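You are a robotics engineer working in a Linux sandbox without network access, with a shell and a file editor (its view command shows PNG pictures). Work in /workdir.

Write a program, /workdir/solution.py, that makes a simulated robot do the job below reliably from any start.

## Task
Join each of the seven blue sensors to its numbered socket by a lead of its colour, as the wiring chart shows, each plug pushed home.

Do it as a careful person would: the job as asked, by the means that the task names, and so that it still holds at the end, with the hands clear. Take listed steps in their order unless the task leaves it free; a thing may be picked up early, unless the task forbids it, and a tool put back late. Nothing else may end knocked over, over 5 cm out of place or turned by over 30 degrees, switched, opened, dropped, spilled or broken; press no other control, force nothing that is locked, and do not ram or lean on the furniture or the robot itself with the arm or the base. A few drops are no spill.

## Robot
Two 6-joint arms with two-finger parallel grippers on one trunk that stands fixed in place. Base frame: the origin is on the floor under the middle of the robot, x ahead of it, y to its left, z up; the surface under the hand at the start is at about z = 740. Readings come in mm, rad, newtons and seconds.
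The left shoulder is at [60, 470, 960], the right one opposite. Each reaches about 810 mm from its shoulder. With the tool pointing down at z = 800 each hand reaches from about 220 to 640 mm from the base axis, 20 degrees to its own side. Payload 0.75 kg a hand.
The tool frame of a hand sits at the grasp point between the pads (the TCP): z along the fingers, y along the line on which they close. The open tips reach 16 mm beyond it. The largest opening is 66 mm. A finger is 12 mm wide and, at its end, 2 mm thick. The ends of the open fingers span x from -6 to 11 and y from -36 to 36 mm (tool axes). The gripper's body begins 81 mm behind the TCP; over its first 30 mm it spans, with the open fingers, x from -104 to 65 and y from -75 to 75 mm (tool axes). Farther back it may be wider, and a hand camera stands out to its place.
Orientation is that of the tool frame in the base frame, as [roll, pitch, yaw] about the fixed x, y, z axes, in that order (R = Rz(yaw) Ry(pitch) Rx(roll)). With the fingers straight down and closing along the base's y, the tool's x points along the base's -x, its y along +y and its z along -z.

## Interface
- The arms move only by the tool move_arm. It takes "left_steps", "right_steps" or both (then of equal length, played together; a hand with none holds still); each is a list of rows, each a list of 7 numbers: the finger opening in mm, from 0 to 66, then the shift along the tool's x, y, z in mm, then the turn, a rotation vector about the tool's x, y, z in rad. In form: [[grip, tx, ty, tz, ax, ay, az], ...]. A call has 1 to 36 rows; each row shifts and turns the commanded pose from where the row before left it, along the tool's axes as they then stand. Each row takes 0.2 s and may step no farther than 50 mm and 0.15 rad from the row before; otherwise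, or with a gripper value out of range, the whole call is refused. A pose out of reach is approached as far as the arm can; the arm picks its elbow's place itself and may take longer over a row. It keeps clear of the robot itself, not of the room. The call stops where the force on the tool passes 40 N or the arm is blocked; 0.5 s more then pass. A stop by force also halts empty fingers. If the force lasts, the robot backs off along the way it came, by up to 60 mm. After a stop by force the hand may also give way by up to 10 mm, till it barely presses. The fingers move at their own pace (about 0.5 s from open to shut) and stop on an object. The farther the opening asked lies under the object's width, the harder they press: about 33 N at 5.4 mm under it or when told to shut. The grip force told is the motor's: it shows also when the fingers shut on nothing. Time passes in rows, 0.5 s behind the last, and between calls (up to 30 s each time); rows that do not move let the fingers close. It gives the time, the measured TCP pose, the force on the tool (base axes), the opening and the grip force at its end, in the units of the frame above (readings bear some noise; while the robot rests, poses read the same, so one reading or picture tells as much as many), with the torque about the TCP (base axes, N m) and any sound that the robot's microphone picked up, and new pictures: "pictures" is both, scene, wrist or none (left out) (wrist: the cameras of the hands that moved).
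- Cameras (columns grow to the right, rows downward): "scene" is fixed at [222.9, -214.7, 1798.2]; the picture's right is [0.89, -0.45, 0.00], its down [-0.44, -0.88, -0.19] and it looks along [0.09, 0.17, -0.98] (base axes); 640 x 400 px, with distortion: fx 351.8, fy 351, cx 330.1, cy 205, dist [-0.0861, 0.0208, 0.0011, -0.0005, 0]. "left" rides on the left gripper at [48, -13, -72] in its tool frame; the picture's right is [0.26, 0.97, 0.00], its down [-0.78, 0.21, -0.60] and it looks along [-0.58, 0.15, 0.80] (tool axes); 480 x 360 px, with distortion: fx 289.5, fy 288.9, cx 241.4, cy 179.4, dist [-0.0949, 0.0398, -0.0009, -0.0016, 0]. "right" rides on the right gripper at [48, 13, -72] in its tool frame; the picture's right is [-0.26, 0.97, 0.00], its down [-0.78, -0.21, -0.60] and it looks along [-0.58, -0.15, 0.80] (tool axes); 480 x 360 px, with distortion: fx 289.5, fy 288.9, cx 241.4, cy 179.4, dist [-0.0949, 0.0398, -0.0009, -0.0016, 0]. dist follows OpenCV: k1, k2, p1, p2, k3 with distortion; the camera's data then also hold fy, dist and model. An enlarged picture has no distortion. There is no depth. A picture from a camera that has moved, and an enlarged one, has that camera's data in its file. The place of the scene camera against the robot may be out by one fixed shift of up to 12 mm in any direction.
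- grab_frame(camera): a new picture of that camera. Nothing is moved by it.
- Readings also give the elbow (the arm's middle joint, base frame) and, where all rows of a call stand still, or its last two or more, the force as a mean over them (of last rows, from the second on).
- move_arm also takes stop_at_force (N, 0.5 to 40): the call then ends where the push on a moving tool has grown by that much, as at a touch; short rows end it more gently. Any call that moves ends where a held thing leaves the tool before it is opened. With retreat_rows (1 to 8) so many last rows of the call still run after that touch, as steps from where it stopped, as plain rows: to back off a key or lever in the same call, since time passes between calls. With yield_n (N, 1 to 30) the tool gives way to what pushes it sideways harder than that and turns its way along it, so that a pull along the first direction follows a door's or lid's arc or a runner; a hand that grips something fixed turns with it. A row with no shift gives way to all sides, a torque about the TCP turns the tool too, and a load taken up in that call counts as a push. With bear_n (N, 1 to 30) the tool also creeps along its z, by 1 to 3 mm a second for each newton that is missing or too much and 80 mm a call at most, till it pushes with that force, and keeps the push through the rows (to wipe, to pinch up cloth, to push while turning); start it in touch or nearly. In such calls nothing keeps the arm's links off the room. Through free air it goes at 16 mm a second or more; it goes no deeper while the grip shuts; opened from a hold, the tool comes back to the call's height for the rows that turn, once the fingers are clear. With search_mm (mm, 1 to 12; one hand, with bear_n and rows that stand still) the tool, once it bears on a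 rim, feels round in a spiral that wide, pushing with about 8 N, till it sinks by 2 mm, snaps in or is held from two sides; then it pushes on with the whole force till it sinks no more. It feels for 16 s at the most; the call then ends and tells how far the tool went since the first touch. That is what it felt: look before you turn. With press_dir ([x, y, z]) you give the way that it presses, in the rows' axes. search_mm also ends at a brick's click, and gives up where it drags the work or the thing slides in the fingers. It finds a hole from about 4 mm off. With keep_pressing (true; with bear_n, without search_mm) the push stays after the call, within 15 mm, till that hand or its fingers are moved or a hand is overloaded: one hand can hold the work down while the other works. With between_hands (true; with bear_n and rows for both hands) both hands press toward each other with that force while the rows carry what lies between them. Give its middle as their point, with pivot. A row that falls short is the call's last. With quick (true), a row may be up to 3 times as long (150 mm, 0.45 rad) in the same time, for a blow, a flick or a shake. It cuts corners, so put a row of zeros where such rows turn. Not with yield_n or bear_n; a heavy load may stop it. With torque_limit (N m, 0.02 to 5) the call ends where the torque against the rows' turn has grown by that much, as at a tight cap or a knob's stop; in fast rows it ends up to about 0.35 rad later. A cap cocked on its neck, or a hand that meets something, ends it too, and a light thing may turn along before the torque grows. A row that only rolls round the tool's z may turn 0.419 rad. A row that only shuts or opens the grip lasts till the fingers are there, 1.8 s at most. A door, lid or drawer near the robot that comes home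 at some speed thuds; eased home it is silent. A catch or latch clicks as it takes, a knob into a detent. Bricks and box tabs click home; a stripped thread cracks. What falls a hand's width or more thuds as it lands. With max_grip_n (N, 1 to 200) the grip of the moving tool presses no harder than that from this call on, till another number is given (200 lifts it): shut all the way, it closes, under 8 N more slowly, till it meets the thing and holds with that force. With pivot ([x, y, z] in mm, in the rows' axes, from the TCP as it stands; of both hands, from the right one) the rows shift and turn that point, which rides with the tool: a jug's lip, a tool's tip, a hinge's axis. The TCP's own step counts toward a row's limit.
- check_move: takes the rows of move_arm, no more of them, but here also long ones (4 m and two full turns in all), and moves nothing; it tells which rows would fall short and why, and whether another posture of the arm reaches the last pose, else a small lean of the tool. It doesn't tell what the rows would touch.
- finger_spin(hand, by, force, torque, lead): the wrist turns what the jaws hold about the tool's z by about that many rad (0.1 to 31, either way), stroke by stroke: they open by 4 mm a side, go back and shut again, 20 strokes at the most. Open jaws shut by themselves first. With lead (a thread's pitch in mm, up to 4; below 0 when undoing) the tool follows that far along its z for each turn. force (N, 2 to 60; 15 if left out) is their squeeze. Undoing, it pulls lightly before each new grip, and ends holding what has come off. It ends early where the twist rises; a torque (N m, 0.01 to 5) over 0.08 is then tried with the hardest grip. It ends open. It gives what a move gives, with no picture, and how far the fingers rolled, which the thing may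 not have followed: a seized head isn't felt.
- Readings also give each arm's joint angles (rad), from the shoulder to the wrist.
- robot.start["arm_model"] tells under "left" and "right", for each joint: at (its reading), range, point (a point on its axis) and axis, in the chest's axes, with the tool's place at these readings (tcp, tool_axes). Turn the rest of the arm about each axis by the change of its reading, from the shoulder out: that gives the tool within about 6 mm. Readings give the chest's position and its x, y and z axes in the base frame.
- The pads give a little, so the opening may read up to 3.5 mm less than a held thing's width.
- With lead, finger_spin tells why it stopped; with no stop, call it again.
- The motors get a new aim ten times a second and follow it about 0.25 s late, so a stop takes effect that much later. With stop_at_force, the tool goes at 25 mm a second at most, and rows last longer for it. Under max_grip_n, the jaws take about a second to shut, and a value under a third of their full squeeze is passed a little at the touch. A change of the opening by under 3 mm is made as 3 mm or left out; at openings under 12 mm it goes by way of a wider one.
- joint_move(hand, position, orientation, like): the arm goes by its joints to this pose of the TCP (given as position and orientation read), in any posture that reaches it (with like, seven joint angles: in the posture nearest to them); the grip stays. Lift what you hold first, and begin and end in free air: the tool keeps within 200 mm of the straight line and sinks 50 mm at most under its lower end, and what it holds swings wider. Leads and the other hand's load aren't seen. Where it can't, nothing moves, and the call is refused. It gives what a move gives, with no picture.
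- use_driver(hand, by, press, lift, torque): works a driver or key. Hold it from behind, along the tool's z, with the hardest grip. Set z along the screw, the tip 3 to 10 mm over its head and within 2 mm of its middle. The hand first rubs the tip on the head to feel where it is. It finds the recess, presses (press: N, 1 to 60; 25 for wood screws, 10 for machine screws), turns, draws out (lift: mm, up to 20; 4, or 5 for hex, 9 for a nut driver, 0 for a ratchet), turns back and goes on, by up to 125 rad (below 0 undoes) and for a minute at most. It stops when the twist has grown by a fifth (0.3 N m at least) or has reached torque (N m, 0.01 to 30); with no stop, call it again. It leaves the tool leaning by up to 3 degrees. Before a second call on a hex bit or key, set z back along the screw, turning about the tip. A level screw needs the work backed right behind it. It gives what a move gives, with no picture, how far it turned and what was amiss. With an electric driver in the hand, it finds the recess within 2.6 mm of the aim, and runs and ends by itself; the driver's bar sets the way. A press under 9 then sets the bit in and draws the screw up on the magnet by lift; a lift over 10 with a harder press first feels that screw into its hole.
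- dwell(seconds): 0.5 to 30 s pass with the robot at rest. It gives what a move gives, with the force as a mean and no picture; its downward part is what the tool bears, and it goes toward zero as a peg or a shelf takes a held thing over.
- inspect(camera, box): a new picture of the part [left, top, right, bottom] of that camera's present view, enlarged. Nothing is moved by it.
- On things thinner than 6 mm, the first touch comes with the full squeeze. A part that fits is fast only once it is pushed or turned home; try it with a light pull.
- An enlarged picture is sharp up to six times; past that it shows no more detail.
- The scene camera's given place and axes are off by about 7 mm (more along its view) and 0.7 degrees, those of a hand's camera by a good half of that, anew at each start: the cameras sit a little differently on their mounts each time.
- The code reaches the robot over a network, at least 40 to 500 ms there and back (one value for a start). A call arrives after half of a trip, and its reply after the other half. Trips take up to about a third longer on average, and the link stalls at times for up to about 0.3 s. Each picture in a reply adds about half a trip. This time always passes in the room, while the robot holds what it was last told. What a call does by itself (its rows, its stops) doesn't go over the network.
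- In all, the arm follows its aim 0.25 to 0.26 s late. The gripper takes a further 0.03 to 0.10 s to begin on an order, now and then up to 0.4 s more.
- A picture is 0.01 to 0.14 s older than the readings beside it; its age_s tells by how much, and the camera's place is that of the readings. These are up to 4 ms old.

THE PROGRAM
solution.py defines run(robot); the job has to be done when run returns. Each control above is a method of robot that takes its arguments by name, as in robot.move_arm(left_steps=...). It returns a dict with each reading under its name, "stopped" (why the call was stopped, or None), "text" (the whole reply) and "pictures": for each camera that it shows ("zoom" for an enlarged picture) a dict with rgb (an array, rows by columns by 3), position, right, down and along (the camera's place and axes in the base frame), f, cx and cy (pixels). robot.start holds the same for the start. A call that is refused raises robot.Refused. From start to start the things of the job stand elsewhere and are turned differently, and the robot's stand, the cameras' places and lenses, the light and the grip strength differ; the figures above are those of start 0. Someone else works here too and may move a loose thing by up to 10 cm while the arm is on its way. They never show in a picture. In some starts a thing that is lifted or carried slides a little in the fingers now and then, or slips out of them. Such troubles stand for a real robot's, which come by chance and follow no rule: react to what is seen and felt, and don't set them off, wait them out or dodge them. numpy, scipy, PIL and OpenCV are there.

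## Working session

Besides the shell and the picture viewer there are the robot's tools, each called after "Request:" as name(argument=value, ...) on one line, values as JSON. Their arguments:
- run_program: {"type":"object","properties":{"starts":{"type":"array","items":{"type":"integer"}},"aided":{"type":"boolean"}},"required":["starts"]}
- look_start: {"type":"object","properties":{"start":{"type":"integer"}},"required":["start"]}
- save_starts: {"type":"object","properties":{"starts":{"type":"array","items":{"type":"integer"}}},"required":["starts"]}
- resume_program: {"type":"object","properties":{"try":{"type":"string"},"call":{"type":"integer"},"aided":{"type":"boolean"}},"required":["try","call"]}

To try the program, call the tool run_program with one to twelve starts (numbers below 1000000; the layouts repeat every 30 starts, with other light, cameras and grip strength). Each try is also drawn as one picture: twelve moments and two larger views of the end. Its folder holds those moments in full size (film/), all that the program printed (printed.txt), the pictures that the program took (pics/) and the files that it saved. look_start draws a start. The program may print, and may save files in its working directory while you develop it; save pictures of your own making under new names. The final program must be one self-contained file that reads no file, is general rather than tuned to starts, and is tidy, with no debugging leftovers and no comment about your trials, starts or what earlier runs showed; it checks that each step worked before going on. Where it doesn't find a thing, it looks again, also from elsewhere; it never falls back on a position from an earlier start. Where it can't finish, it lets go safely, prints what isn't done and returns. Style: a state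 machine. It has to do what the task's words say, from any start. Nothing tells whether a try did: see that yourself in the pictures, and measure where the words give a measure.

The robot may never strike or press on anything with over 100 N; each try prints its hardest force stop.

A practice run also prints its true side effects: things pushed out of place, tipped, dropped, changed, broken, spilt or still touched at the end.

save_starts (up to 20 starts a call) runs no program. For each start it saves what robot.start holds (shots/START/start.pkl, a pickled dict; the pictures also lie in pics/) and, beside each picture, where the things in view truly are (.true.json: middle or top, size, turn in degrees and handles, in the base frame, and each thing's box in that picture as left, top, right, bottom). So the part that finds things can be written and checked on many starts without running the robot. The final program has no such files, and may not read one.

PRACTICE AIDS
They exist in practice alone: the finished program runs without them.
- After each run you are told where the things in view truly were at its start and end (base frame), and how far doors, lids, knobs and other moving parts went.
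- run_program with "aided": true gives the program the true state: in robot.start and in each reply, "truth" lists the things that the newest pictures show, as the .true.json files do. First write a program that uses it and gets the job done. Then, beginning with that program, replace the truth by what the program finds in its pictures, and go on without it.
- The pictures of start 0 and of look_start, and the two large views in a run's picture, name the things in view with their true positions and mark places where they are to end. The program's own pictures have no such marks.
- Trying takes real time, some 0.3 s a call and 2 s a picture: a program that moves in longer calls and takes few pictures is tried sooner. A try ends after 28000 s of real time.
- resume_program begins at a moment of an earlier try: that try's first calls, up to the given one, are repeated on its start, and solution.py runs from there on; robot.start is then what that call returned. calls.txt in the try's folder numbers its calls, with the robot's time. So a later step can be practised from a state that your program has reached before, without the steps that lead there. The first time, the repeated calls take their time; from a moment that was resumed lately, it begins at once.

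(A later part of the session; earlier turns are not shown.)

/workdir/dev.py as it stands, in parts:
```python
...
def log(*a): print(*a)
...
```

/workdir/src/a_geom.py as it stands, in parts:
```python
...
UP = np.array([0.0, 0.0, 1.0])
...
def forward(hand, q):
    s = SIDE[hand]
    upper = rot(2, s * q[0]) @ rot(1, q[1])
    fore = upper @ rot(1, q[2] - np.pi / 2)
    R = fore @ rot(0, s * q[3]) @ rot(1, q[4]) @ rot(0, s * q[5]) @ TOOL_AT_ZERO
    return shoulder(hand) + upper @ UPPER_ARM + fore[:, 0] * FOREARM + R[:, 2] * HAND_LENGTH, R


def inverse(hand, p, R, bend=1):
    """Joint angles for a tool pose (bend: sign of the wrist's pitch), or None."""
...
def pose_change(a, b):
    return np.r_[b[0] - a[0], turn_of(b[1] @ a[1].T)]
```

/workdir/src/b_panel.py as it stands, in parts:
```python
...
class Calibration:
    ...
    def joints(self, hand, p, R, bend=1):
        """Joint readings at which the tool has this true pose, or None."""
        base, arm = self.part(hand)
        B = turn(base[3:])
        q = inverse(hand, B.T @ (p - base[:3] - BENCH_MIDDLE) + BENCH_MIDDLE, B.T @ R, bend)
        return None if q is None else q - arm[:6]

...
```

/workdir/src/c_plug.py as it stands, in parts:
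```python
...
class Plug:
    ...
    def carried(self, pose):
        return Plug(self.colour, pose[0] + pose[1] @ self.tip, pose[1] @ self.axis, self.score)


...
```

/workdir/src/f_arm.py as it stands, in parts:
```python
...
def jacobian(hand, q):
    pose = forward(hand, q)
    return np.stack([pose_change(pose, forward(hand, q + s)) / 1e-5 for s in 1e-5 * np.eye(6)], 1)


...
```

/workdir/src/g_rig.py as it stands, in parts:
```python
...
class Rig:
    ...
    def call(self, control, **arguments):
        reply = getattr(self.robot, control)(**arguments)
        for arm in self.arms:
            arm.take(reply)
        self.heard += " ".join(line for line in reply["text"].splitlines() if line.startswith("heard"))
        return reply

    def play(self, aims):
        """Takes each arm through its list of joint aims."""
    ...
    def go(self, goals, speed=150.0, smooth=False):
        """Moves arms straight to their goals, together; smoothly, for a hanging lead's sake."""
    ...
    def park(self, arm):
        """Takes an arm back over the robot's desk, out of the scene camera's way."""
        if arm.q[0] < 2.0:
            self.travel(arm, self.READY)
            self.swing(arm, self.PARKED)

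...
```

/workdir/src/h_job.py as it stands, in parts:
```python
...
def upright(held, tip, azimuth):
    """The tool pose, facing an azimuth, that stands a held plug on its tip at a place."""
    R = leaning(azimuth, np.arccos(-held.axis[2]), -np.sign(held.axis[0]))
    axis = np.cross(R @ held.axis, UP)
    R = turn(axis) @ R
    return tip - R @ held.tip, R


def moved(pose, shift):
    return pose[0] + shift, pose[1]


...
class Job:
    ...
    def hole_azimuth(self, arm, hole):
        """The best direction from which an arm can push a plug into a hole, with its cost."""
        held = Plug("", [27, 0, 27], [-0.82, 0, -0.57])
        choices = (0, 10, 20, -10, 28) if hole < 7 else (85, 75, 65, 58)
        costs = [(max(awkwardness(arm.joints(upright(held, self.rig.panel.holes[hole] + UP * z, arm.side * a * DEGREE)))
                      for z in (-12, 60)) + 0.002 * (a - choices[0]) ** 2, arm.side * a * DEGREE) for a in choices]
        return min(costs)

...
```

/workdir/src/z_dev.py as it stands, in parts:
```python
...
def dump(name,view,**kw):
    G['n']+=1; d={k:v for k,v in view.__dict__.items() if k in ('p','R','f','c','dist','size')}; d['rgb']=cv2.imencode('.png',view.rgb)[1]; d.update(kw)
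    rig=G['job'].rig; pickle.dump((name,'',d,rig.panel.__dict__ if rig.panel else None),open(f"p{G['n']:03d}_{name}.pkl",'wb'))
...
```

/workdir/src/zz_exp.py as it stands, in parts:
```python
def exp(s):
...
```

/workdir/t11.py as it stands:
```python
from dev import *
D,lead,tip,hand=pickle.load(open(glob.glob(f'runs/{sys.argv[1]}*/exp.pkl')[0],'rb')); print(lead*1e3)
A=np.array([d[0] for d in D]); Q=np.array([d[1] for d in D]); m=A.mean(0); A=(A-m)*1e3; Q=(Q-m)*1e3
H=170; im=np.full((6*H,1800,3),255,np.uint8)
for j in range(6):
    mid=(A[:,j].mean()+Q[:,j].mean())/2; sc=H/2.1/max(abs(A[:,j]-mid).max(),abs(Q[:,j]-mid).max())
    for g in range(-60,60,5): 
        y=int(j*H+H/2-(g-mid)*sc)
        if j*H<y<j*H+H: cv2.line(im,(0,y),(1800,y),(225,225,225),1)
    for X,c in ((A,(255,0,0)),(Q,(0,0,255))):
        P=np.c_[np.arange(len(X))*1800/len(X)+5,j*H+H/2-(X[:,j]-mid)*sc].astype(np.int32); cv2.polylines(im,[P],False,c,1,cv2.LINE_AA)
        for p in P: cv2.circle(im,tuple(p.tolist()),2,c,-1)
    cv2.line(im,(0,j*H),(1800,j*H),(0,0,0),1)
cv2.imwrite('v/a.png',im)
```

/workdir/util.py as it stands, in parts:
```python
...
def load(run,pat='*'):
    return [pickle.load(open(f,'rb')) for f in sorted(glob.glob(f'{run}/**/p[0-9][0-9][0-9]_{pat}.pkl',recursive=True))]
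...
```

View /workdir/v/a.png

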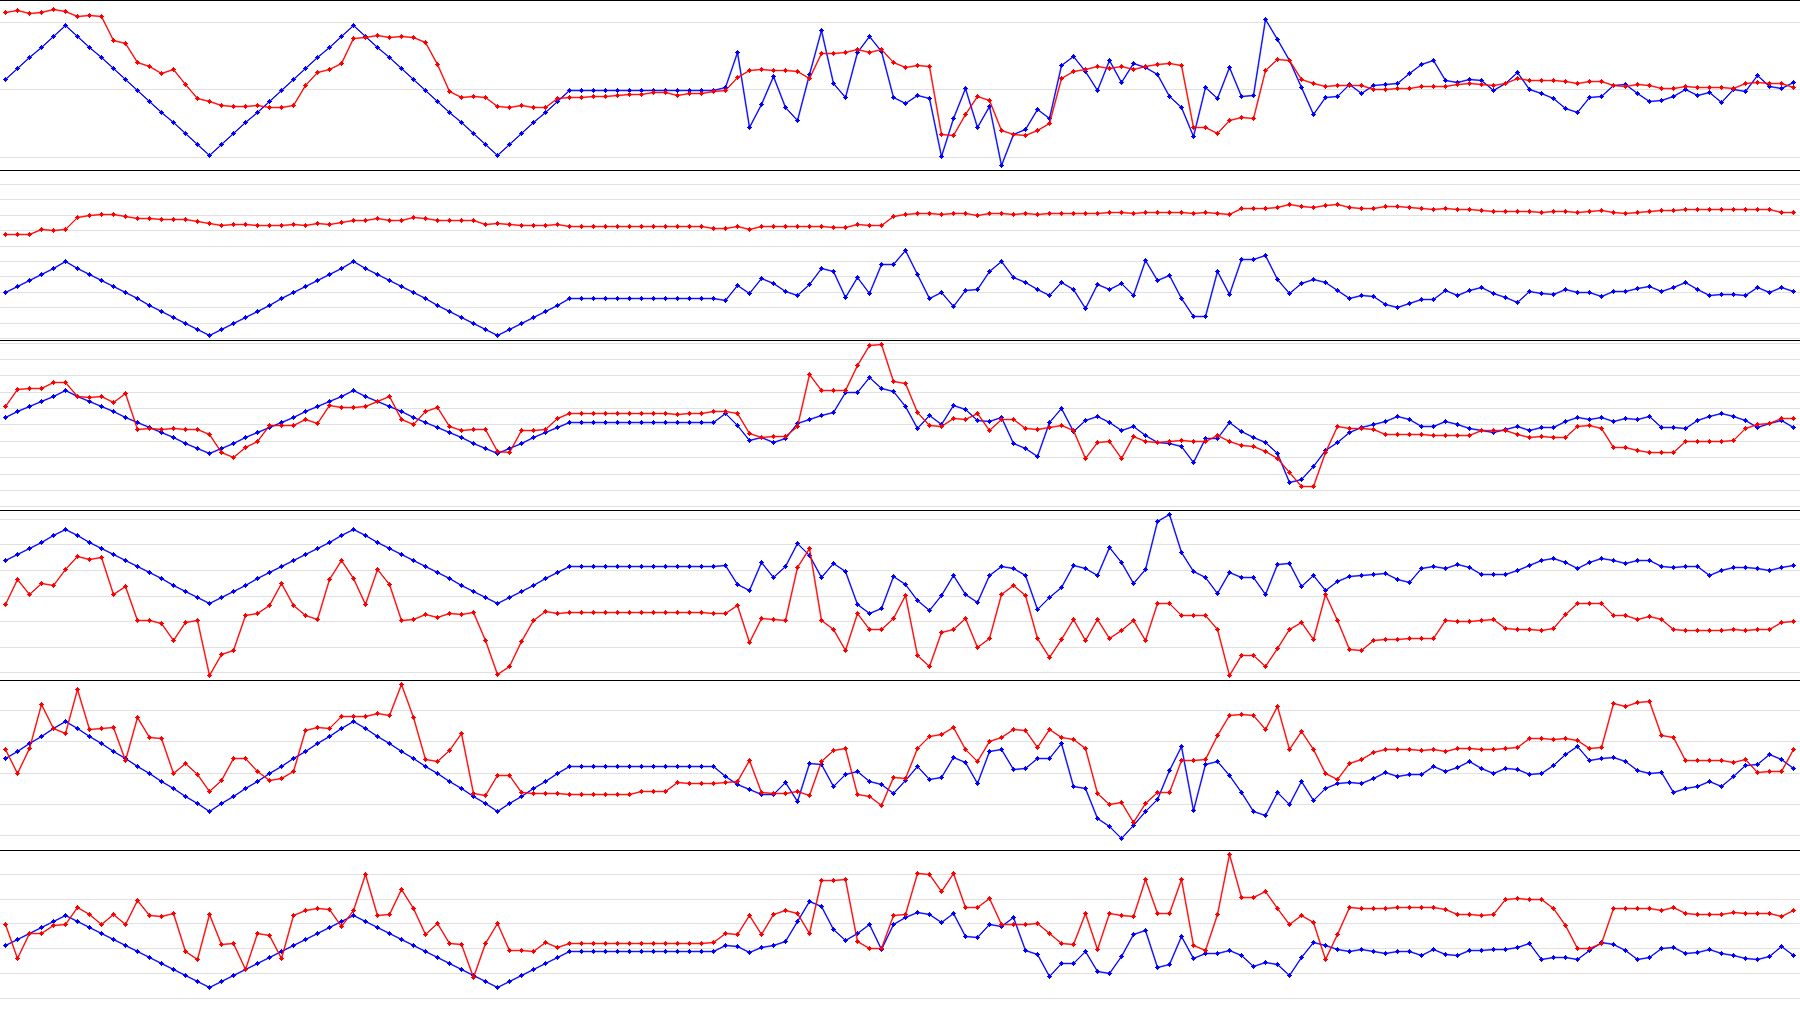

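```bash
cd /workdir && cat > t12.py <<'E'
from dev import *
D,lead,tip,hand=pickle.load(open(glob.glob(f'runs/{sys.argv[1]}*/exp.pkl')[0],'rb'))
A=np.array([d[0] for d in D]); Q=np.array([d[1] for d in D]); F=np.array([d[2] for d in D])
J=jacobian(hand,Q.mean(0)); T=F@J[:3]/1e3
E=(A-Q)*1e3
np.set_printoptions(precision=1)
for k in list(range(0,30))+list(range(60,80)): print(k,(A[k]-A.mean(0))*1e3,(Q[k]-A.mean(0))*1e3,E[k,1:3],T[k,:3], pose_change(forward(hand,A[k]),forward(hand,Q[k]))*[1,1,1,1e3,1e3,1e3])
print(np.corrcoef(E.T,T[:,:3].T).round(2)*10)
E
python3 t12.py 023 | sed 's/  */ /g'
```

```text
0 [ 0.7 -0.1 2.4 2. 2.4 0.7] [ 5.7 18.7 5.7 -6.6 3.8 4.8] [-18.8 -3.3] [-1.7 -0. -1.2] [ -4.7 -0.5 -14.9 17.6 19.2 -6.4]
1 [1.5 1.9 4. 3.2 3.6 1.9] [ 5.9 18.7 10.9 -1.7 -0. -2. ] [-16.8 -6.9] [-1.3 -1.1 -1.8] [ -3.9 -0.2 -14.4 16.1 13. -5.3]
2 [2.3 3.9 5.6 4.4 4.8 3.1] [ 5.6 18.7 11. -4.7 4. 3. ] [-14.8 -5.4] [1.2 0. 1.1] [ -3.6 0.5 -13. 17.5 12.7 -5.7]
3 [3.1 5.9 7.2 5.6 6. 4.3] [ 5.7 20.3 11.2 -2.6 10.9 3.2] [-14.5 -4. ] [ 2.1 -0.7 1.4] [ -4.1 0.5 -12.2 16.1 14.2 -9.8]
4 [3.9 7.9 8.8 6.8 7.2 5.5] [ 6. 20.2 12.9 -2.9 7.2 4.7] [-12.3 -4.1] [-1.2 -1.6 -1.7] [ -2.7 0.9 -10.9 16.2 9. -5.6]
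5 [ 4.7 9.9 10.4 8. 8.4 6.7] [ 5.8 20.5 13. 0.1 6.4 5. ] [-10.6 -2.6] [ 0.7 -1.5 0.1] [-1.5 1.1 -9. 13.2 5.2 -3.1]
6 [3.9 7.9 8.8 6.8 7.2 5.5] [ 5.4 24.2 8.8 2.7 13.4 8.3] [-16.3 0. ] [ 1.6 -0.3 2.2] [ -3.3 0.4 -11.5 11.2 18.2 -6.1]
7 [3.1 5.9 7.2 5.6 6. 4.3] [ 5.5 25. 8.5 2.2 7. 6.8] [-19.2 -1.3] [-0.5 -0.7 -1.3] [ -3.2 0.2 -13.7 12.7 18.9 -2.8]
8 [2.3 3.9 5.6 4.4 4.8 3.1] [ 5.4 25.1 8.6 2.5 7.2 4.9] [-21.2 -3. ] [-0.1 -0.7 -0.7] [ -4.3 -0. -15.6 13.5 23. -4.6]
9 [1.5 1.9 4. 3.2 3.6 1.9] [ 3.7 25.2 6.7 -4.6 7.4 6.8] [-23.4 -2.7] [-0.8 -0.6 -1.2] [ -4.2 1. -17.6 18.9 25.2 -4.8]
10 [ 0.7 -0.1 2.4 2. 2.4 0.7] [ 3.4 24.6 9.5 -3.1 2. 5. ] [-24.7 -7.1] [0.5 0.5 1. ] [ -4.6 1.1 -19.8 19.4 28.4 -1.5]
11 [-0.1 -2.1 0.8 0.8 1.2 -0.5] [ 2. 23.8 -1.3 -9.7 8.9 9.7] [-25.9 2.1] [1.8 0.8 2.3] [ -4.3 0.8 -18. 19.5 28.6 -5.7]
12 [-0.9 -4.1 -0.8 -0.4 -0. -1.7] [ 1.7 23.9 -1.2 -9.8 5.7 6.8] [-28. 0.5] [-0.4 -0.4 -0.6] [ -4.5 0.7 -19.8 20.5 29.7 -5.2]
13 [-1.7 -6.1 -2.4 -1.6 -1.2 -2.9] [ 1.2 23.7 -1.4 -10.3 5.6 6.4] [-29.9 -1. ] [ 0.1 -0.1 -0.1] [ -5.2 0.7 -21.6 21.5 34.3 -5.5]
14 [-2.5 -8.1 -4. -2.8 -2.4 -4.1] [ 1.5 23.7 -1.2 -13.6 -0.1 7. ] [-31.8 -2.8] [0.9 0.9 1.2] [ -5.3 0.7 -23.8 24.7 35.3 -2.7]
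15 [ -3.3 -10.1 -5.6 -4. -3.6 -5.3] [ 0.4 23.7 -1.6 -10.1 1.5 -0.6] [-33.8 -4. ] [1. 0.4 0.2] [ -6.1 0.6 -25.1 23.2 36.9 -6.8]
16 [ -4.1 -12.1 -7.2 -5.2 -4.8 -6.5] [-0.7 23. -1.5 -9.8 -0.2 -2.1] [-35.1 -5.7] [-0.5 -0.2 -0.8] [ -6.3 0.8 -26.4 23.5 39.6 -6. ]
17 [ -4.9 -14.1 -8.8 -6.4 -6. -7.7] [ -0.9 22.3 -2.8 -20.6 -2.9 7. ] [-36.4 -6. ] [-0.3 -0.4 -0.1] [ -6.3 1.4 -28.6 30.7 43.9 -2.2]
18 [ -4.1 -12.1 -7.2 -5.2 -4.8 -6.5] [ -1.1 21.8 -8.4 -16.4 -1.2 1. ] [-33.9 1.2] [0.7 0.6 1.3] [ -4.5 0.8 -23.7 24.5 31.4 -4.9]
19 [ -3.3 -10.1 -5.6 -4. -3.6 -5.3] [ -1.3 22.1 -9.8 -15.7 2.3 1. ] [-32.2 4.3] [1.1 0.5 1.2] [ -3.8 0.9 -21.5 22.9 27.4 -6.6]
20 [-2.5 -8.1 -4. -2.8 -2.4 -4.1] [-1.2 22.2 -6.9 -8.8 2.4 -4.2] [-30.3 2.9] [-1.3 -1.5 -2.8] [ -3.4 0.9 -20. 18.6 23.8 -7. ]
21 [-1.7 -6.1 -2.4 -1.6 -1.2 -2.9] [-1.1 21.8 -5. -8.5 0.2 3. ] [-27.9 2.7] [-1.8 -1.2 -2.3] [ -2.3 1.3 -18.5 17.4 24.4 -0.4]
22 [-0.9 -4.1 -0.8 -0.4 -0. -1.7] [-1.3 21.8 -0.2 -6.7 -1.1 2.8] [-25.9 -0.6] [-0.6 0.2 -0.4] [ -1.9 2.1 -18.3 17.7 23.1 1.9]
23 [-0.1 -2.1 0.8 0.8 1.2 -0.5] [-1.3 21.8 -0.1 -2.5 -0.8 -2. ] [-23.9 0.9] [-0.7 -1. -1.3] [ -0.9 2. -16. 14.2 16.1 0.9]
24 [ 0.7 -0.1 2.4 2. 2.4 0.7] [-1.1 21.9 -0.1 -6.9 0.3 6.7] [-22. 2.5] [-0.1 -0.2 -0.2] [ -0.2 2.6 -14.8 16.1 16.4 4.2]
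25 [1.5 1.9 4. 3.2 3.6 1.9] [ 0.3 21.8 1.7 -8.7 6.8 7.8] [-19.9 2.3] [ 1.4 -0.5 1.4] [ -1.4 2.4 -13.9 17.9 16.3 -1.7]
26 [2.3 3.9 5.6 4.4 4.8 3.1] [ 1.3 22.5 0.4 -9.5 7.3 8.2] [-18.6 5.2] [-0.2 -0.3 -0.5] [ -0.7 2.1 -12.1 17.5 10.7 -2.4]
27 [3.1 5.9 7.2 5.6 6. 4.3] [ 1.5 21.9 6. -1.8 7.1 7.8] [-16. 1.2] [ 0.4 -0.9 0.1] [ -0.7 2.2 -11.2 13.1 12.9 0.4]
28 [3.9 7.9 8.8 6.8 7.2 5.5] [ 1.9 22.7 5.2 2. 9.1 4.5] [-14.8 3.6] [-0.7 -1.9 -1.4] [-0.1 1.8 -9.1 9.7 7.7 -1.7]
29 [ 4.7 9.9 10.4 8. 8.4 6.7] [ 3.8 23.2 5.3 -1.6 9. 7.7] [-13.3 5.1] [ 0.2 -1.3 -0.5] [ 0.1 1.5 -8.1 11.8 3.8 -2.1]
60 [ 0.2 -2.8 3.4 1.1 -0.5 0.6] [-0. 20.8 4. -8.5 -1.5 3. ] [-23.6 -0.6] [-0.2 0.5 0.2] [ -1.8 2.2 -17.1 19.5 17.8 -0.5]
61 [ 2.7 2.2 -0.2 -2.8 -1.8 0.4] [ 0.9 21.5 3.4 -6.7 -1.2 2.8] [-19.3 -3.6] [-0.9 -0.8 -1.3] [ -1.6 2.6 -14.8 14.3 20.4 1.5]
62 [-2.8 -0.2 -4.9 -3.9 -2.6 -0.8] [ 1.5 20.4 -2.7 -14. 2. 6.7] [-20.6 -2.2] [0.5 0.2 0.5] [ -4.9 -0.1 -16. 18.8 23.8 -6.6]
63 [-1.1 4.4 -3.7 1.6 -3.5 0.3] [ 1.5 21.3 -3.8 -9.4 -3. 2.8] [-16.9 0.1] [-1.1 -1.1 -1.5] [ -2.6 0.4 -12.6 17.1 11.6 -5. ]
64 [ 1. 2.9 -5.3 -1.4 -3.4 0.8] [ 1.4 21.3 -3.6 -9.5 -3.2 7. ] [-18.4 -1.7] [0.3 0.9 1.2] [ -2.1 1.6 -14. 15.8 18.8 0.5]
65 [-1.3 0.4 -4.1 0.8 -1.4 1.4] [ 1.4 21.4 -3.6 -9.7 -3.2 7.7] [-21. -0.5] [-0.6 -0.9 -1.6] [ -2.7 0.6 -15.5 18.5 17.7 -0.9]
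66 [-2.3 -1. 0.5 5.3 -4.4 5.4] [ 1.4 21.4 -0.4 0.6 -2.9 7.1] [-22.4 0.9] [-1.6 -1. -1.8] [ -3.6 -0.5 -15.2 14.3 18.7 -5.3]
67 [1.1 2.6 1.6 3. 1.6 9.5] [ 0.8 21.5 15.4 4.4 -3.6 3.1] [-18.9 -13.7] [-1.6 -1. -2. ] [ -3.1 2.5 -17.6 15.7 20.7 1.1]
68 [ 4.4 7.7 2.8 -1.3 1.5 8.5] [ 2.6 21.2 10.7 -9.8 1.9 13.7] [-13.5 -7.8] [ 1.3 -0.1 1.7] [ -2. 3.2 -13. 17. 19. 1.7]
69 [ 0.5 6.8 3.9 1.4 -2.2 3.8] [ 2.7 21.2 10.4 -11.6 3.7 13.8] [-14.4 -6.4] [1. 0.3 1.3] [ -4.6 1.4 -13.7 20. 23.5 -5.2]
70 [-0.6 -1.8 10. -0.3 -0.2 1.7] [ 2.7 21.1 10.4 -15.6 4. 13.9] [-22.9 -0.5] [0.9 1. 1.5] [ -4.3 0.8 -17.3 22.8 25.3 -4.4]
71 [ 2.8 4.7 9.7 -6.6 0.4 3.1] [ 3. 21.9 18.1 -8.5 -3.3 1.4] [-17.2 -8.4] [-1.6 -0.6 -1.5] [ -2.5 1.9 -14.8 14.4 17.7 1.1]
72 [ 3.9 -0.4 14.4 -8.3 -1.4 4.8] [ 2.7 21.7 24.4 -11.5 -3.7 0. ] [-22.1 -10.1] [-1.3 -0.2 -0.7] [ -3. 3.2 -18.9 19.1 21.1 -0.9]
73 [ 2.8 9.1 11. -7.5 -1.8 -0. ] [ 3. 21.6 24.7 -11.5 -5.1 0. ] [-12.5 -13.7] [ 1.6 -0.3 1.4] [ -3.2 2.5 -14. 16.2 18.9 1.1]
74 [-0.6 8.9 10.3 -1.1 -3.1 4.9] [ 2. 24.6 13.2 -9.4 -0.7 6.7] [-15.7 -2.9] [2. 0.2 2.3] [ -3.6 0.5 -12.6 15.8 15.2 -6.2]
75 [-1. 13.5 5.7 -2.8 -1.1 6.4] [ 1.6 25.2 12.7 -4.8 -0.8 6.9] [-11.7 -7. ] [ 0.8 -1.3 0.5] [ -3.6 0.2 -10.7 10.9 15.9 -3.3]
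76 [-0.4 5.9 -1.1 -5.9 1.1 7.3] [ 1.8 25.4 3.8 -16.6 4. 15.1] [-19.6 -4.9] [2. 1.4 2.7] [ -4.2 1.3 -16.3 20.1 24.2 -3.3]
77 [-0.6 -1.9 2.9 -7.8 -1. 6.8] [ 1.7 25.6 -0.3 -18.7 5.8 14.9] [-27.5 3.3] [0.8 1.3 1.6] [ -4.1 0.7 -18.6 20.3 26.5 -6.5]
78 [-4.9 -0. -0. -4.9 -0.6 5.2] [ -3.3 25.3 -0.6 -12.1 6.1 11.5] [-25.4 0.6] [-1.2 -0.6 -1.6] [ -4.1 0.9 -17.8 17.5 27.3 -5.6]
79 [-2.1 -4.4 5.9 -1. 2.4 7. ] [ -3.4 25.5 2.1 -11.5 7.3 15.2] [-29.9 3.8] [0.9 0.3 0.8] [ -2.3 2.6 -19.9 20.7 27.3 -1.1]
[[10. 1.3 2.2 1.2 -0. -0.7 0.6 -0.1 0.5]
 [ 1.3 10. -1.9 -1.8 1.6 3.2 1.7 -1.8 1.4]
 [ 2.2 -1.9 10. 5.1 -4.7 -4.6 0.1 -0.7 -0.5]
 [ 1.2 -1.8 5.1 10. -3.7 -7.9 2.4 2.6 2.5]
 [-0. 1.6 -4.7 -3.7 10. 5.8 -4.2 -2.6 -4.1]
 [-0.7 3.2 -4.6 -7.9 5.8 10. -3.6 -4.1 -3.8]
 [ 0.6 1.7 0.1 2.4 -4.2 -3.6 10. 6.9 9.4]
 [-0.1 -1.8 -0.7 2.6 -2.6 -4.1 6.9 10. 8.3]
 [ 0.5 1.4 -0.5 2.5 -4.1 -3.8 9.4 8.3 10. ]]
```

```bash
cd /workdir && cat > t12.py <<'E'
from dev import *
D,lead,tip,hand=pickle.load(open(glob.glob(f'runs/{sys.argv[1]}*/exp.pkl')[0],'rb'))
A=np.array([d[0] for d in D]); Q=np.array([d[1] for d in D])
keep=np.r_[0:48,60:150]; A=A[keep]; Q=Q[keep]
P=[forward(hand,a) for a in A]; R=Rotation.from_matrix([p[1] for p in P]); X=np.array([p[0] for p in P])
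C=dict(zip('x y z r p yw v0 v1 v2 q0 q1 q2 q3 j0 j1 j2 j3 j4 j5'.split(),np.c_[X,R.as_euler('xyz')*1e3,R.as_rotvec()*1e3,R.as_quat()*1e3,A*1e3].T))
E=(Q-A)[:,2:]*1e3; E-=E.mean(0); print(E.std(0), np.linalg.svd(E,full_matrices=False)[1:]) 
for n,c in C.items():
    per=np.exp(np.linspace(np.log(.3),np.log(np.ptp(c)),600)); sc=[]
    for T in per:
        B=np.c_[np.sin(2*np.pi*c/T),np.cos(2*np.pi*c/T),np.ones(len(c))]; r=E-B@np.linalg.lstsq(B,E,rcond=None)[0]; sc.append(1-r.var(0)/E.var(0))
    sc=np.array(sc); k=sc.max(1).argmax(); print(n,round(np.ptp(c),1),round(per[k],2),sc[k])
E
python3 t12.py 023 | sed 's/  */ /g'
```

```text
[4.65 3.75 3.8 4.28] (array([77.97, 41.63, 35.52, 19.11]), array([[-0.55, -0.48, 0.4 , 0.56],
 [-0.79, 0.31, 0.03, -0.53],
 [-0.24, -0.38, -0.89, 0.08],
 [-0.14, 0.73, -0.21, 0.64]]))
x 12.5 7.54 [0.18 0.17 0. 0.15]
y 6.5 0.48 [0.06 0.03 0.02 0.02]
z 23.8 23.83 [0.13 0.05 0. 0.06]
r 110.3 64.78 [0.2 0.17 0.01 0.17]
p 24.5 24.51 [0.13 0.01 0.02 0.01]
yw 80.8 49.27 [0.2 0.16 0. 0.15]
v0 27.5 0.51 [0.01 0.09 0.06 0.13]
v1 48.4 33.34 [0.2 0.11 0.02 0.12]
v2 56.5 1.18 [0.03 0.13 0.06 0.19]
q0 8.1 5.92 [0.13 0.04 0.01 0.04]
q1 12.3 8.96 [0.17 0.08 0. 0.09]
q2 18.8 0.77 [0.06 0.09 0.05 0.11]
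q3 24.3 17.98 [0.16 0.11 0.02 0.14]
j0 10.8 0.4 [0.03 0.1 0.07 0.13]
j1 27.6 0.33 [0.11 0.1 0.04 0.11]
j2 32.0 23.04 [0.16 0.06 0. 0.11]
j3 19.3 9.91 [0.06 0.11 0. 0.05]
j4 18.8 0.4 [0.02 0.11 0.03 0.09]
j5 17.2 17.21 [0.1 0.09 0.05 0.15]
```

```bash
cd /workdir && grep -n "search_mm\|bear_n" old/*.py | cut -c1-260; grep -il "felt\|first touch" runs/*/*.txt | head
```

```text
old/e10.py:26:                a.take(robot.move_arm(right_steps=[[0.]*7]*10,bear_n=F,yield_n=1.5,press_dir=(R.T@-UP).tolist())); brief(f'bear{F}',T,R)
old/e5.py:15:        g.play(h,[[0,0,0,0,0,0,0]]*3,bear_n=20,search_mm=5,press_dir=list(R.T@-UP)); g.pic(h,name='ins')
runs/009_start0/log.txt
```

```bash
cd /workdir && cat old/e5.py | cut -c1-220; grep -i -B3 -A3 "felt\|first touch" runs/009_start0/log.txt | cut -c1-300 | head -40; sed -n 1,40p old/e10.py | cut -c1-200; grep -h "bear" runs/01*/log.txt | cut -c1-200 | head -20
```

```text
def run(robot):
    g=Rig(robot); g.setup(); h='right'; g.calibrate(h)
    a=np.radians(35)
    def pick(c,az):
        d=heading(az); R=leaning(az+np.pi,-a); P=np.array([*c,747.3])-g.cal.x[:3]*[-1,-1,0]-d*6
        T=P-R@[2.5,0,8]
        g.go(h,T+[0,0,100],R,grip=32); g.go(h,T+[0,0,30],R,dither=True); g.pic(h,name='pre')
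        g.go(h,T,R,dither=True); g.pic(h,name='pre')
        g.go(h,T,R,grip=0); g.play(h,[[0,0,0,0,0,0,0]]*2); g.pic(h,name='held')
        g.go(h,T+[0,0,100],R); g.pic(h,name='held'); g.zoom(T,220,'s')
        return R.T@(P+d*31.5-T),R.T@d
    def insert(k,az,tip):
        R=leaning(az,np.pi/2-a); T=g.panel.holes[k]-R@tip
        g.go(h,T+[0,0,70],R); g.go(h,T+[0,0,6],R,dither=True); g.pic(h,name='ins'); g.zoom(T,220,'s')
        g.play(h,[[0,0,0,0,0,0,0]]*3,bear_n=20,search_mm=5,press_dir=list(R.T@-UP)); g.pic(h,name='ins')
        g.play(h,[[24,0,0,0,0,0,0]]*3); g.grip[h]=24; g.cmd[h]=g.read(h); g.pic(h,name='ins')
        g.go(h,T-R[:,2]*70,R); g.pic(h,name='ins'); g.go(h,T-R[:,2]*70+[0,0,100],R)
        g.go(h,[330,-500,1000],leaning(0,0)); g.zoom(T,220,'s')
    tip,ax=pick([343,-329],np.radians(118)); insert(13,np.radians(70),tip)
right 36.9 [ 337.78 -330.38  847.92] lag [-4.63  3.4  -4.34  0.72  1.19 -0.34] F [-1.0, 0.0, -5.0] gap 13.3 33.0 q [0.09 0.27 2.12 0.65 1.16 0.74]
right 42.2 [ 529.32 -231.04  900.08] lag [-3.46  1.1  -0.05  0.07  0.49 -0.13] F [-8.7, -1.7, 1.5] gap 12.9 33.0 q [ 0.18  0.47  1.75  1.29  0.86 -1.97]
right 45.1 [ 531.2  -230.85  834.8 ] lag [-1.56  1.26 -1.28  0.46  0.65 -0.06] F [-2.7, -0.2, 1.1] gap 12.9 32.8 q [ 0.18  0.62  1.75  1.44  0.84 -2.18]
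STOP None ['the right tool went since the first touch: [-2.4, -11.4, -4.8]']
right 64.0 [ 529.33 -241.05  817.16] lag [ -2.66  -8.94 -18.28   2.1   -1.3    0.03] F [-5.0, -1.6, 19.3] gap 13.3 33.3 q [ 0.15  0.66  1.78  1.53  0.87 -2.33]
right 70.9 [ 529.29 -241.05  817.03] lag [ -2.66  -8.94 -18.38   2.23  -1.46  -0.05] F [0.7, -0.5, -1.2] gap 24.2 0.8 q [ 0.15  0.66  1.78  1.53  0.87 -2.33]
right 72.4 [ 507.54 -290.06  842.55] lag [ -5.34  -3.92 -27.69  -1.76   2.42  -0.34] F [7.9, 0.4, -5.3] gap 24.2 0.1 q [ 0.06  0.52  1.88  1.33  0.9  -2.18]
def run(robot):
    r=np.radians
    g=Rig(robot); g.setup(); h='right'; g.calibrate(h); a=g.arm[h]
    T=[t for t in things(g) if t['name'].endswith('plug') and t['centre'][1]<-100 and t['centre'][0]>320]
    T.sort(key=lambda t:t['centre'][0]); held=pick(g,h,tplug(g,T[0])); P,R=a.pose; a.go(P+[0,0,100],R)
    def brief(tag,T,R): log(' ',tag,(pose_change((T,R),a.pose)*DEG).round(1),'F',a.force,'SNAP' if 'snap' in a.reply['text'] else '')
    n=0
    for mode in 'ABC':
      for k,off in ((5,(0,0)),(5,(1.3,0)),(5,(-1.3,0)),(6,(0,1.3)),(6,(0,-1.3))):
        H=g.panel.holes[k]+[*off,0]; R=upright(held,0.); a.go(H-R@held.tip+[0,0,25],R)
        p,v=g.seeplug(h,held.carried(a.pose),5,.4,None,'hover',1.5); held=p.seen_from(v.tool)
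        R=upright(held,0.); T=H-R@held.tip; log('TRIAL',mode,k,off,held.tip,held.axis)
        a.creep((T+[0,0,10],R)); a.settle((T+[0,0,2.5],R),(.6,1.2),held.tip); brief('near',T,R)
        for z in (-2,-5): a.creep((T+[0,0,z],R)); brief(z,T,R)
        if mode in 'AB':
            for F in (5,10,14,18,22):
                P=T+[0,0,max(a.pose[0][2]-T[2]-2,-10.5)]
                if mode=='A': a.press((P,R),-F*UP)
                else:
                    q=a.joints((P,R)); J=jacobian(h,q)[:3]; base=a.led(q,q-a.q)
                    a.play([base+J.T@np.array([x,y,-F])/a.STIFFNESS for x,y in ((0,0),(4,0),(0,3),(-4,0),(0,-3),(0,0))])
                brief(f'F{F}',T,R)
                if 'snap' in a.reply['text']: break
        else:
            for F in (10,18):
                a.take(robot.move_arm(right_steps=[[0.]*7]*10,bear_n=F,yield_n=1.5,press_dir=(R.T@-UP).tolist())); brief(f'bear{F}',T,R)
                if 'snap' in a.reply['text']: break
            a.told=forward(h,a.led(a.q,np.zeros(6)))
        g.zoomhand(h,H,1.5,'push'); P,R1=a.pose
        for F in (0,6,12,18,24):
            a.press((P+[0,0,2],R1),F*UP); brief(f'pull{F}',T,R)
            if a.pose[0][2]>T[2]-3: break
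        a.go(T+[0,0,60],R)
        if mode=='C': a.swing_to(a.q); a.note('sync')
    g.done()
  bear10 [-0.4 -0.7 -6.5  0.4 -1.4 -0.4] F [-4.6 -3.5 11.3] 
  bear18 [ -0.2  -0.9 -10.7   0.2  -1.6  -0.5] F [-4.5 -3.9 18. ] SNAP
  bear10 [-0.1 -0.  -1.3  0.4 -1.1 -0.4] F [-4.6 -5.7 12.1] 
  bear18 [-0.4 -0.4 -1.6  1.1 -2.5 -0.5] F [-5.6 -5.7 22.2] 
  bear10 [ 0.8 -0.7 -6.6  0.3 -1.4 -0.3] F [-5.4 -5.8 13.5] 
  bear18 [ 1.1 -0.7 -9.4  0.1 -1.4 -0.3] F [-6.5 -8.1 25.5] 
  bear10 [-0.3 -2.  -6.9  0.6 -1.3 -0.2] F [-4.6 -4.6 15.4] 
  bear18 [-0.1 -2.  -9.1  0.1 -1.7 -0.2] F [-5.5 -2.1 19.3] 
  bear10 [-0.3  0.6 -6.7  0.4 -1.5 -0.1] F [-6.5 -5.1 14.2] 
  bear18 [-0.3  0.5 -9.  -0.  -1.7 -0.4] F [-6.8 -6.4 22.5] 
```

```bash
cd /workdir && cat > src/zz_exp.py <<'E'
def exp(s):
    rig,arm=s.rig,s.main; hole=7+s.sensor
    place,az=rig.panel.holes[hole],s.hole_azimuth(arm,hole)[1]
    rig.park(s.helper)
    rig.go({arm: upright(arm.held, place + [-20, -arm.side * 20, 170], az)}, 100)
    pose=upright(arm.held, place + 30*UP, az); rig.go({arm:pose},100)
    q0=arm.joints(pose)-arm.SAG; rng=np.random.default_rng(0); D=[]; sc=np.array([2,5,4,3,3,3])*1e-3; e=np.eye(6)*1e-3
    X=[[0*sc]]*2+[[sc*(k%2)] for k in range(16)]+[[sc*.01*rng.normal(size=6)] for k in range(14)]
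    X+=[[e[5]*k*2] for k in (1,2,3,4,5,6,5,4,3,2,1,0)]+[[e[0]*k] for k in (1,2,3,4,5,6,7,8,7,6,5,4,3,2,1,0)]
    X+=[[e[1]*k*4] for k in (1,2,3,4,5,6,5,4,3,2,1,0,-1,-2,-1,0)]+[[e[2]*k*2] for k in (1,2,3,4,5,6,7,8,7,6,5,4,3,2,1,0)]
    X+=[[e[4]*k*2] for k in (1,2,3,4,5,6,5,4,3,2,1,0)]+[[sc*(k%2)]*6 for k in range(12)]
    for x in X:
        rig.play({arm:[q0+y for y in x]}); D.append((q0+x[-1],arm.q.copy(),arm.force.copy(),G['clock']))
    pickle.dump((D,arm.lead,arm.held.tip,arm.hand),open('exp.pkl','wb'))
Job.plug_sensor=exp
E
./mk 0 022 166
```

```text
runs/022_start15/c0166_plug_sensor.ck
1461 solution.py
```

Request:
resume_program(try="022_start15", call=166)

```text
start 15: the program ran to its end; ended at 400 s after 122 calls; force stops 0; side effects: io yellow lead6 a is still touched; picture: runs/024_start15/film.png
truly, at the start (base frame, mm): yellow sensor lead middle [339.0, 270.0, 743.0]; yellow plug middle [345.0, 155.0, 747.0], turned 12.0 degrees; yellow plug middle [384.0, 164.0, 747.0], turned -166.0 degrees; yellow sensor lead middle [367.0, -383.0, 743.0]; yellow plug middle [344.0, -269.0, 747.0], turned -180.0 degrees; yellow plug middle [384.0, -268.0, 747.0], turned 2.0 degrees; orange sensor lead middle [417.0, 251.0, 745.0]; orange plug middle [416.0, 137.0, 749.0], turned 53.0 degrees; orange plug middle [458.0, 149.0, 747.0], turned -153.0 degrees; black sensor lead middle [505.0, -500.0, 743.0]; black plug middle [481.0, -386.0, 747.0], turned -179.0 degrees; black plug middle [521.0, -385.0, 747.0], turned 3.0 degrees; orange sensor lead middle [533.0, 251.0, 743.0]; orange plug middle [512.0, 139.0, 747.0], turned -2.0 degrees; orange plug middle [550.0, 135.0, 747.0], turned -177.0 degrees; black sensor lead middle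 [678.0, 227.0, 743.0]
truly, at the end (base frame, mm): yellow sensor lead middle [339.0, 270.0, 743.0]; yellow plug middle [345.0, 155.0, 747.0], turned 12.0 degrees; yellow plug middle [384.0, 164.0, 747.0], turned -166.0 degrees; yellow sensor lead middle [367.0, -383.0, 743.0]; yellow plug middle [344.0, -269.0, 747.0], turned -180.0 degrees; yellow plug middle [384.0, -268.0, 747.0], turned 2.0 degrees; orange sensor lead middle [417.0, 251.0, 745.0]; orange plug middle [416.0, 137.0, 749.0], turned 53.0 degrees; orange plug middle [458.0, 149.0, 747.0], turned -153.0 degrees; black sensor lead middle [505.0, -500.0, 743.0]; black plug middle [481.0, -386.0, 747.0], turned -179.0 degrees; black plug middle [521.0, -385.0, 747.0], turned 2.0 degrees; orange sensor lead middle [533.0, 251.0, 743.0]; orange plug middle [512.0, 139.0, 747.0], turned -2.0 degrees; orange plug middle [550.0, 135.0, 747.0], turned -177.0 degrees; black sensor lead middle [678.0, 227.0, 743.0]
done [] t400#288 101
```

```bash
cd /workdir && python3 t11.py 024
```

```text
[[  0.33 -35.87 -18.58  -7.9    0.93   0.07]
 [  6.14  -4.99  -4.82  -2.51   7.99   5.59]]
```

View /workdir/v/a.png

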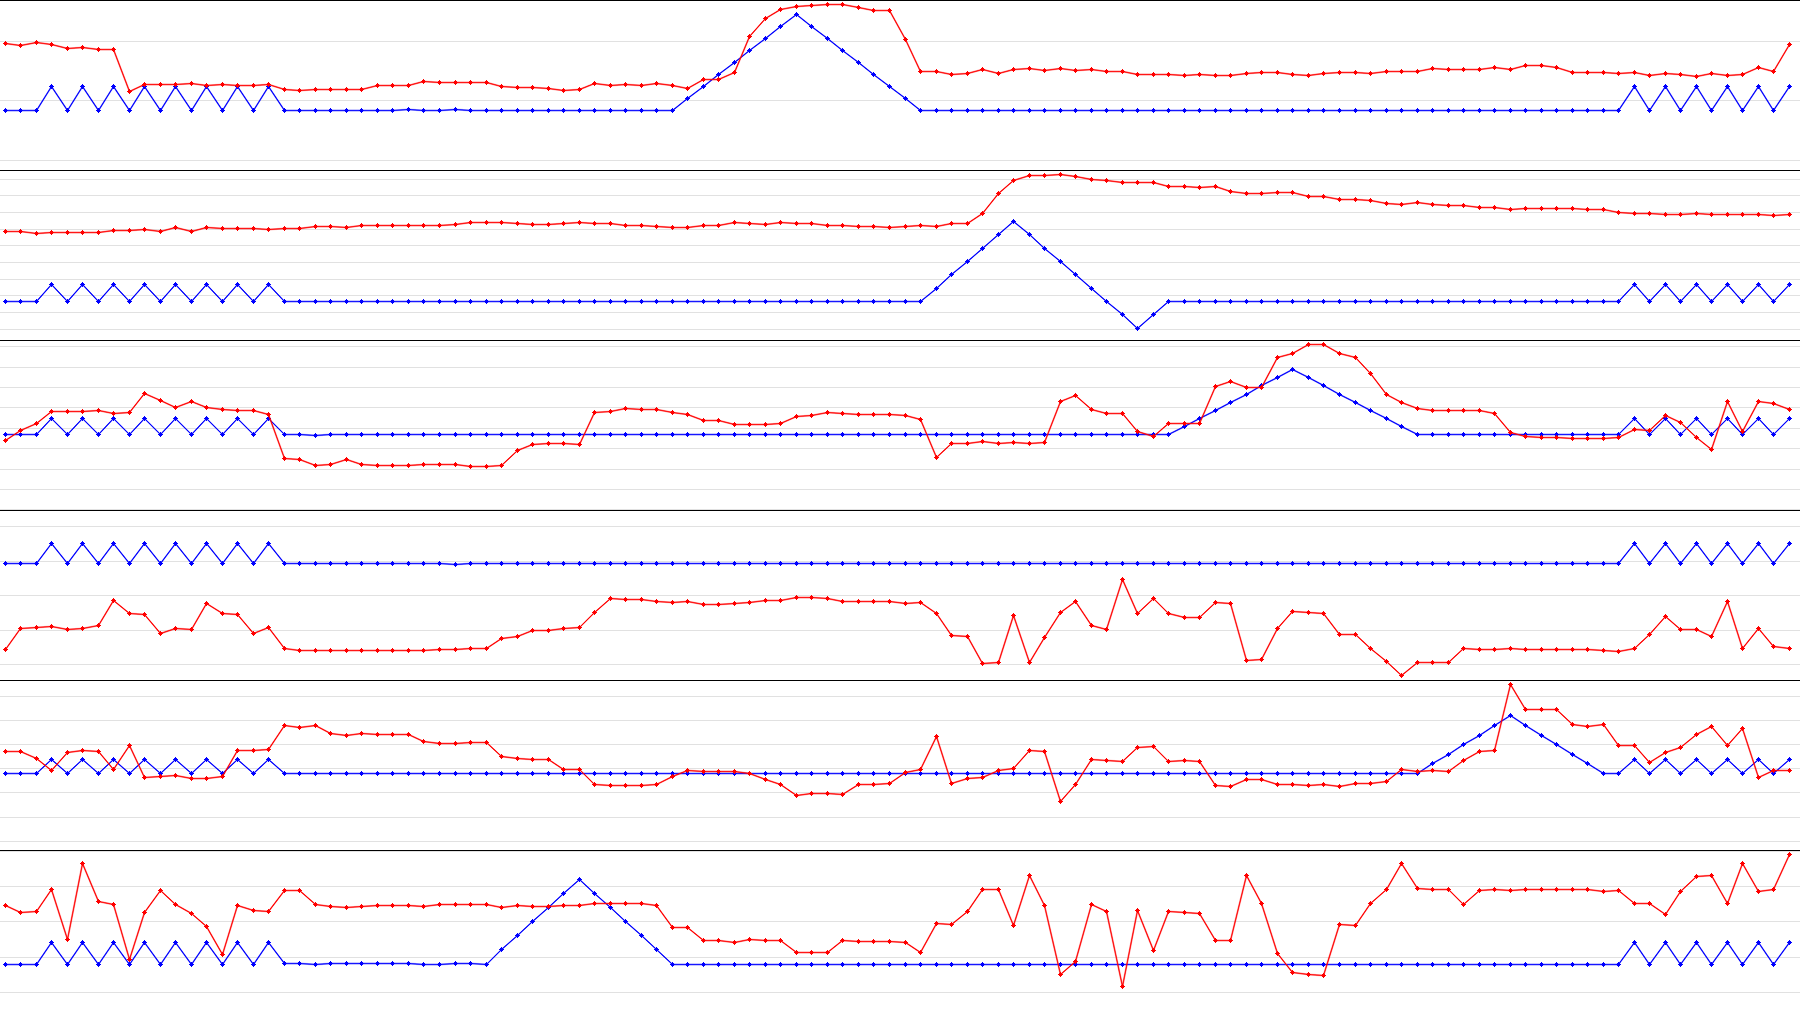

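```bash
cd /workdir && cat > src/zz_exp.py <<'E'
def exp(s):
    rig,arm=s.rig,s.main; hole=7+s.sensor
    place,az=rig.panel.holes[hole],s.hole_azimuth(arm,hole)[1]
    rig.park(s.helper)
    rig.go({arm: upright(arm.held, place + [-20, -arm.side * 20, 170], az)}, 100)
    pose=upright(arm.held, place + 30*UP, az); D=[]
    for rep in range(2):
     for n,kw in ((1,{}),(4,{}),(12,{}),(24,{}),(4,dict(stop_at_force=39)),(4,dict(yield_n=30))):
      rig.go({arm:moved(pose,40*UP)},100); rig.go({arm:moved(pose,20*UP)},50); T=[]
      for k in range(10):
        d=arm.told[1].T@(-2.*UP/n); rig.call('move_arm',left_steps=[[0.,*d.tolist(),0,0,0]]*n,**kw); arm.told=moved(arm.told,-2*UP)
        T.append(arm.held.carried(arm.pose).tip-place); D.append((inverse('left',*arm.told),arm.q.copy(),arm.force.copy(),G['clock']))
      T=np.array(T); log(n,kw,T.std(0)[:2],np.diff(T,axis=0).std(0)); log(T.T)
    pickle.dump((D,arm.lead,arm.held.tip,arm.hand),open('exp.pkl','wb'))
Job.plug_sensor=exp
E
./mk 0 022 166
```

```text
runs/022_start15/c0166_plug_sensor.ck
1461 solution.py
```

Request:
resume_program(try="022_start15", call=166)

```text
start 15: the program ran to its end; ended at 595 s after 149 calls; force stops 0; side effects: io yellow lead6 a is still touched; picture: runs/025_start15/film.png
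truly, at the start (base frame, mm): yellow sensor lead middle [339.0, 270.0, 743.0]; yellow plug middle [345.0, 155.0, 747.0], turned 12.0 degrees; yellow plug middle [384.0, 164.0, 747.0], turned -166.0 degrees; yellow sensor lead middle [367.0, -383.0, 743.0]; yellow plug middle [344.0, -269.0, 747.0], turned -180.0 degrees; yellow plug middle [384.0, -268.0, 747.0], turned 2.0 degrees; orange sensor lead middle [417.0, 251.0, 745.0]; orange plug middle [416.0, 137.0, 749.0], turned 53.0 degrees; orange plug middle [458.0, 149.0, 747.0], turned -153.0 degrees; black sensor lead middle [505.0, -500.0, 743.0]; black plug middle [481.0, -386.0, 747.0], turned -179.0 degrees; black plug middle [521.0, -385.0, 747.0], turned 3.0 degrees; orange sensor lead middle [533.0, 251.0, 743.0]; orange plug middle [512.0, 139.0, 747.0], turned -2.0 degrees; orange plug middle [550.0, 135.0, 747.0], turned -177.0 degrees; black sensor lead middle [678.0, 227.0, 743.0]
truly, at the end (base frame, mm): yellow sensor lead middle [339.0, 270.0, 743.0]; yellow plug middle [345.0, 155.0, 747.0], turned 12.0 degrees; yellow plug middle [384.0, 164.0, 747.0], turned -166.0 degrees; yellow sensor lead middle [367.0, -383.0, 743.0]; yellow plug middle [344.0, -269.0, 747.0], turned -180.0 degrees; yellow plug middle [384.0, -268.0, 747.0], turned 2.0 degrees; orange sensor lead middle [417.0, 251.0, 745.0]; orange plug middle [416.0, 137.0, 749.0], turned 53.0 degrees; orange plug middle [458.0, 149.0, 747.0], turned -153.0 degrees; black sensor lead middle [505.0, -500.0, 743.0]; black plug middle [481.0, -386.0, 747.0], turned -179.0 degrees; black plug middle [521.0, -385.0, 747.0], turned 2.0 degrees; orange sensor lead middle [533.0, 251.0, 743.0]; orange plug middle [512.0, 139.0, 747.0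], turned -2.0 degrees; orange plug middle [550.0, 135.0, 747.0], turned -177.0 degrees; black sensor lead middle [678.0, 227.0, 743.0]
done [] t594#315 240
```

```bash
cd /workdir && ./lg 025
```

```text
== plug_sensor t0#166
1 {} [0.53 0.38] [0.47 0.24 1.01]
[[-1.42 -2.5 -2.7 -2.4 -2.7 -2.2 -2.7 -2.5 -3.1 -3.5]
 [-1.30 -0.75 -0.49 -0.65 -0.44 -0.60 -0.35 -0.33 -0.24 0.27]
 [46.7 43.5 39.6 38.9 36.7 34.9 32.1 30.1 27.9 23.9]]
4 {} [0.31 0.24] [0.49 0.36 1.7]
[[-0.84 -1.05 -0.89 -1.8 -1.38 -1.6 -0.78 -1.44 -1.22 -1.08]
 [0.51 0.90 0.69 1.40 0.98 1.05 0.65 0.97 0.84 0.74]
 [45.0 41.4 40.5 34.6 34.9 32.8 30.9 27.4 26.1 24.8]]
12 {} [0.55 0.32] [0.20 0.20 1.33]
[[-0.07 -0.19 0.28 0.45 0.33 0.48 0.96 1.05 1.36 1.50]
 [-0.36 -0.07 -0.32 -0.20 -0.19 -0.42 -0.77 -0.80 -0.83 -1.09]
 [43.6 40.3 39.9 38.2 33.9 32.9 31.6 31.1 28.2 27.7]]
24 {} [0.58 3.8] [0.95 0.56 1.7]
[[2.9 2.5 2.9 3.2 2.8 3.9 1.9 3.1 2.1 2.1]
 [-2.4 -2.4 -1.18 0.43 1.5 2.6 4.3 5.5 7.7 8.7]
 [59.1 57.9 57.0 54.5 51.3 51.4 46.0 45.8 42.0 40.4]]
4 {'stop_at_force': 39} [0.69 0.39] [0.43 0.30 1.25]
[[0.53 0.61 1.6 2.5 2.3 2.1 1.8 2.2 2.3 2.5]
 [8.3 8.2 7.9 7.3 7.5 7.2 7.6 7.7 7.2 7.2]
 [47.4 45.3 44.7 44.6 43.0 40.8 36.1 34.5 33.6 32.2]]
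4 {'yield_n': 30} [0.22 0.15] [0.22 0.20 1.02]
[[3.5 3.2 3.3 3.1 3.2 3.1 3.2 3.4 2.8 2.8]
 [8.2 8.3 8.4 8.2 8.1 7.9 8.1 8.0 8.4 8.2]
 [50.8 47.4 45.9 43.0 40.9 39.5 37.1 34.6 30.2 29.2]]
1 {} [0.87 0.17] [0.53 0.25 1.27]
[[6.4 6.4 6.2 5.8 5.1 4.5 5.0 3.9 4.5 4.5]
 [8.4 8.4 8.6 8.6 8.6 8.9 8.5 8.7 8.4 8.4]
 [51.1 49.4 46.7 44.8 42.6 39.2 37.9 33.4 33.7 30.7]]
4 {} [0.32 0.17] [0.34 0.22 1.02]
[[4.7 4.2 4.4 4.5 3.9 4.1 4.1 4.5 5.0 4.8]
 [7.5 7.6 7.5 7.7 7.9 8.0 7.6 7.8 7.4 7.5]
 [50.7 46.4 44.3 42.5 38.3 35.8 34.4 32.8 29.6 27.2]]
12 {} [0.39 0.66] [0.41 0.27 0.72]
[[6.1 5.9 5.4 6.2 5.9 6.0 5.8 6.0 6.6 6.9]
 [7.0 7.4 7.4 6.9 6.3 6.1 6.1 5.9 5.6 5.5]
 [46.4 44.0 42.7 41.4 39.8 38.0 35.9 35.0 32.3 32.1]]
24 {} [0.65 3.7] [0.48 0.92 1.04]
[[8.1 7.9 7.2 7.9 8.1 8.4 9.2 9.1 9.3 8.8]
 [5.2 5.3 6.2 8.7 8.8 9.9 12.4 13.0 15.3 15.9]
 [55.5 55.7 53.6 51.3 51.8 51.3 49.6 48.5 46.0 44.1]]
4 {'stop_at_force': 39} [0.26 0.45] [0.39 0.31 2.5]
[[8.6 8.3 9.0 8.9 8.6 8.7 9.0 8.6 8.7 9.2]
 [18.4 18.7 18.6 18.6 18.1 17.5 17.5 17.9 17.8 17.6]
 [54.6 49.8 48.2 47.1 41.1 41.2 40.7 34.3 34.2 33.2]]
4 {'yield_n': 30} [0.31 0.17] [0.24 0.11 1.21]
[[8.9 9.3 9.3 9.4 9.6 9.6 9.8 10.0 9.8 9.4]
 [20.2 20.2 20.0 19.9 20.0 19.8 19.7 19.7 19.8 19.9]
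 [49.8 49.5 49.2 46.2 45.0 42.6 41.1 39.7 35.5 32.8]]
```

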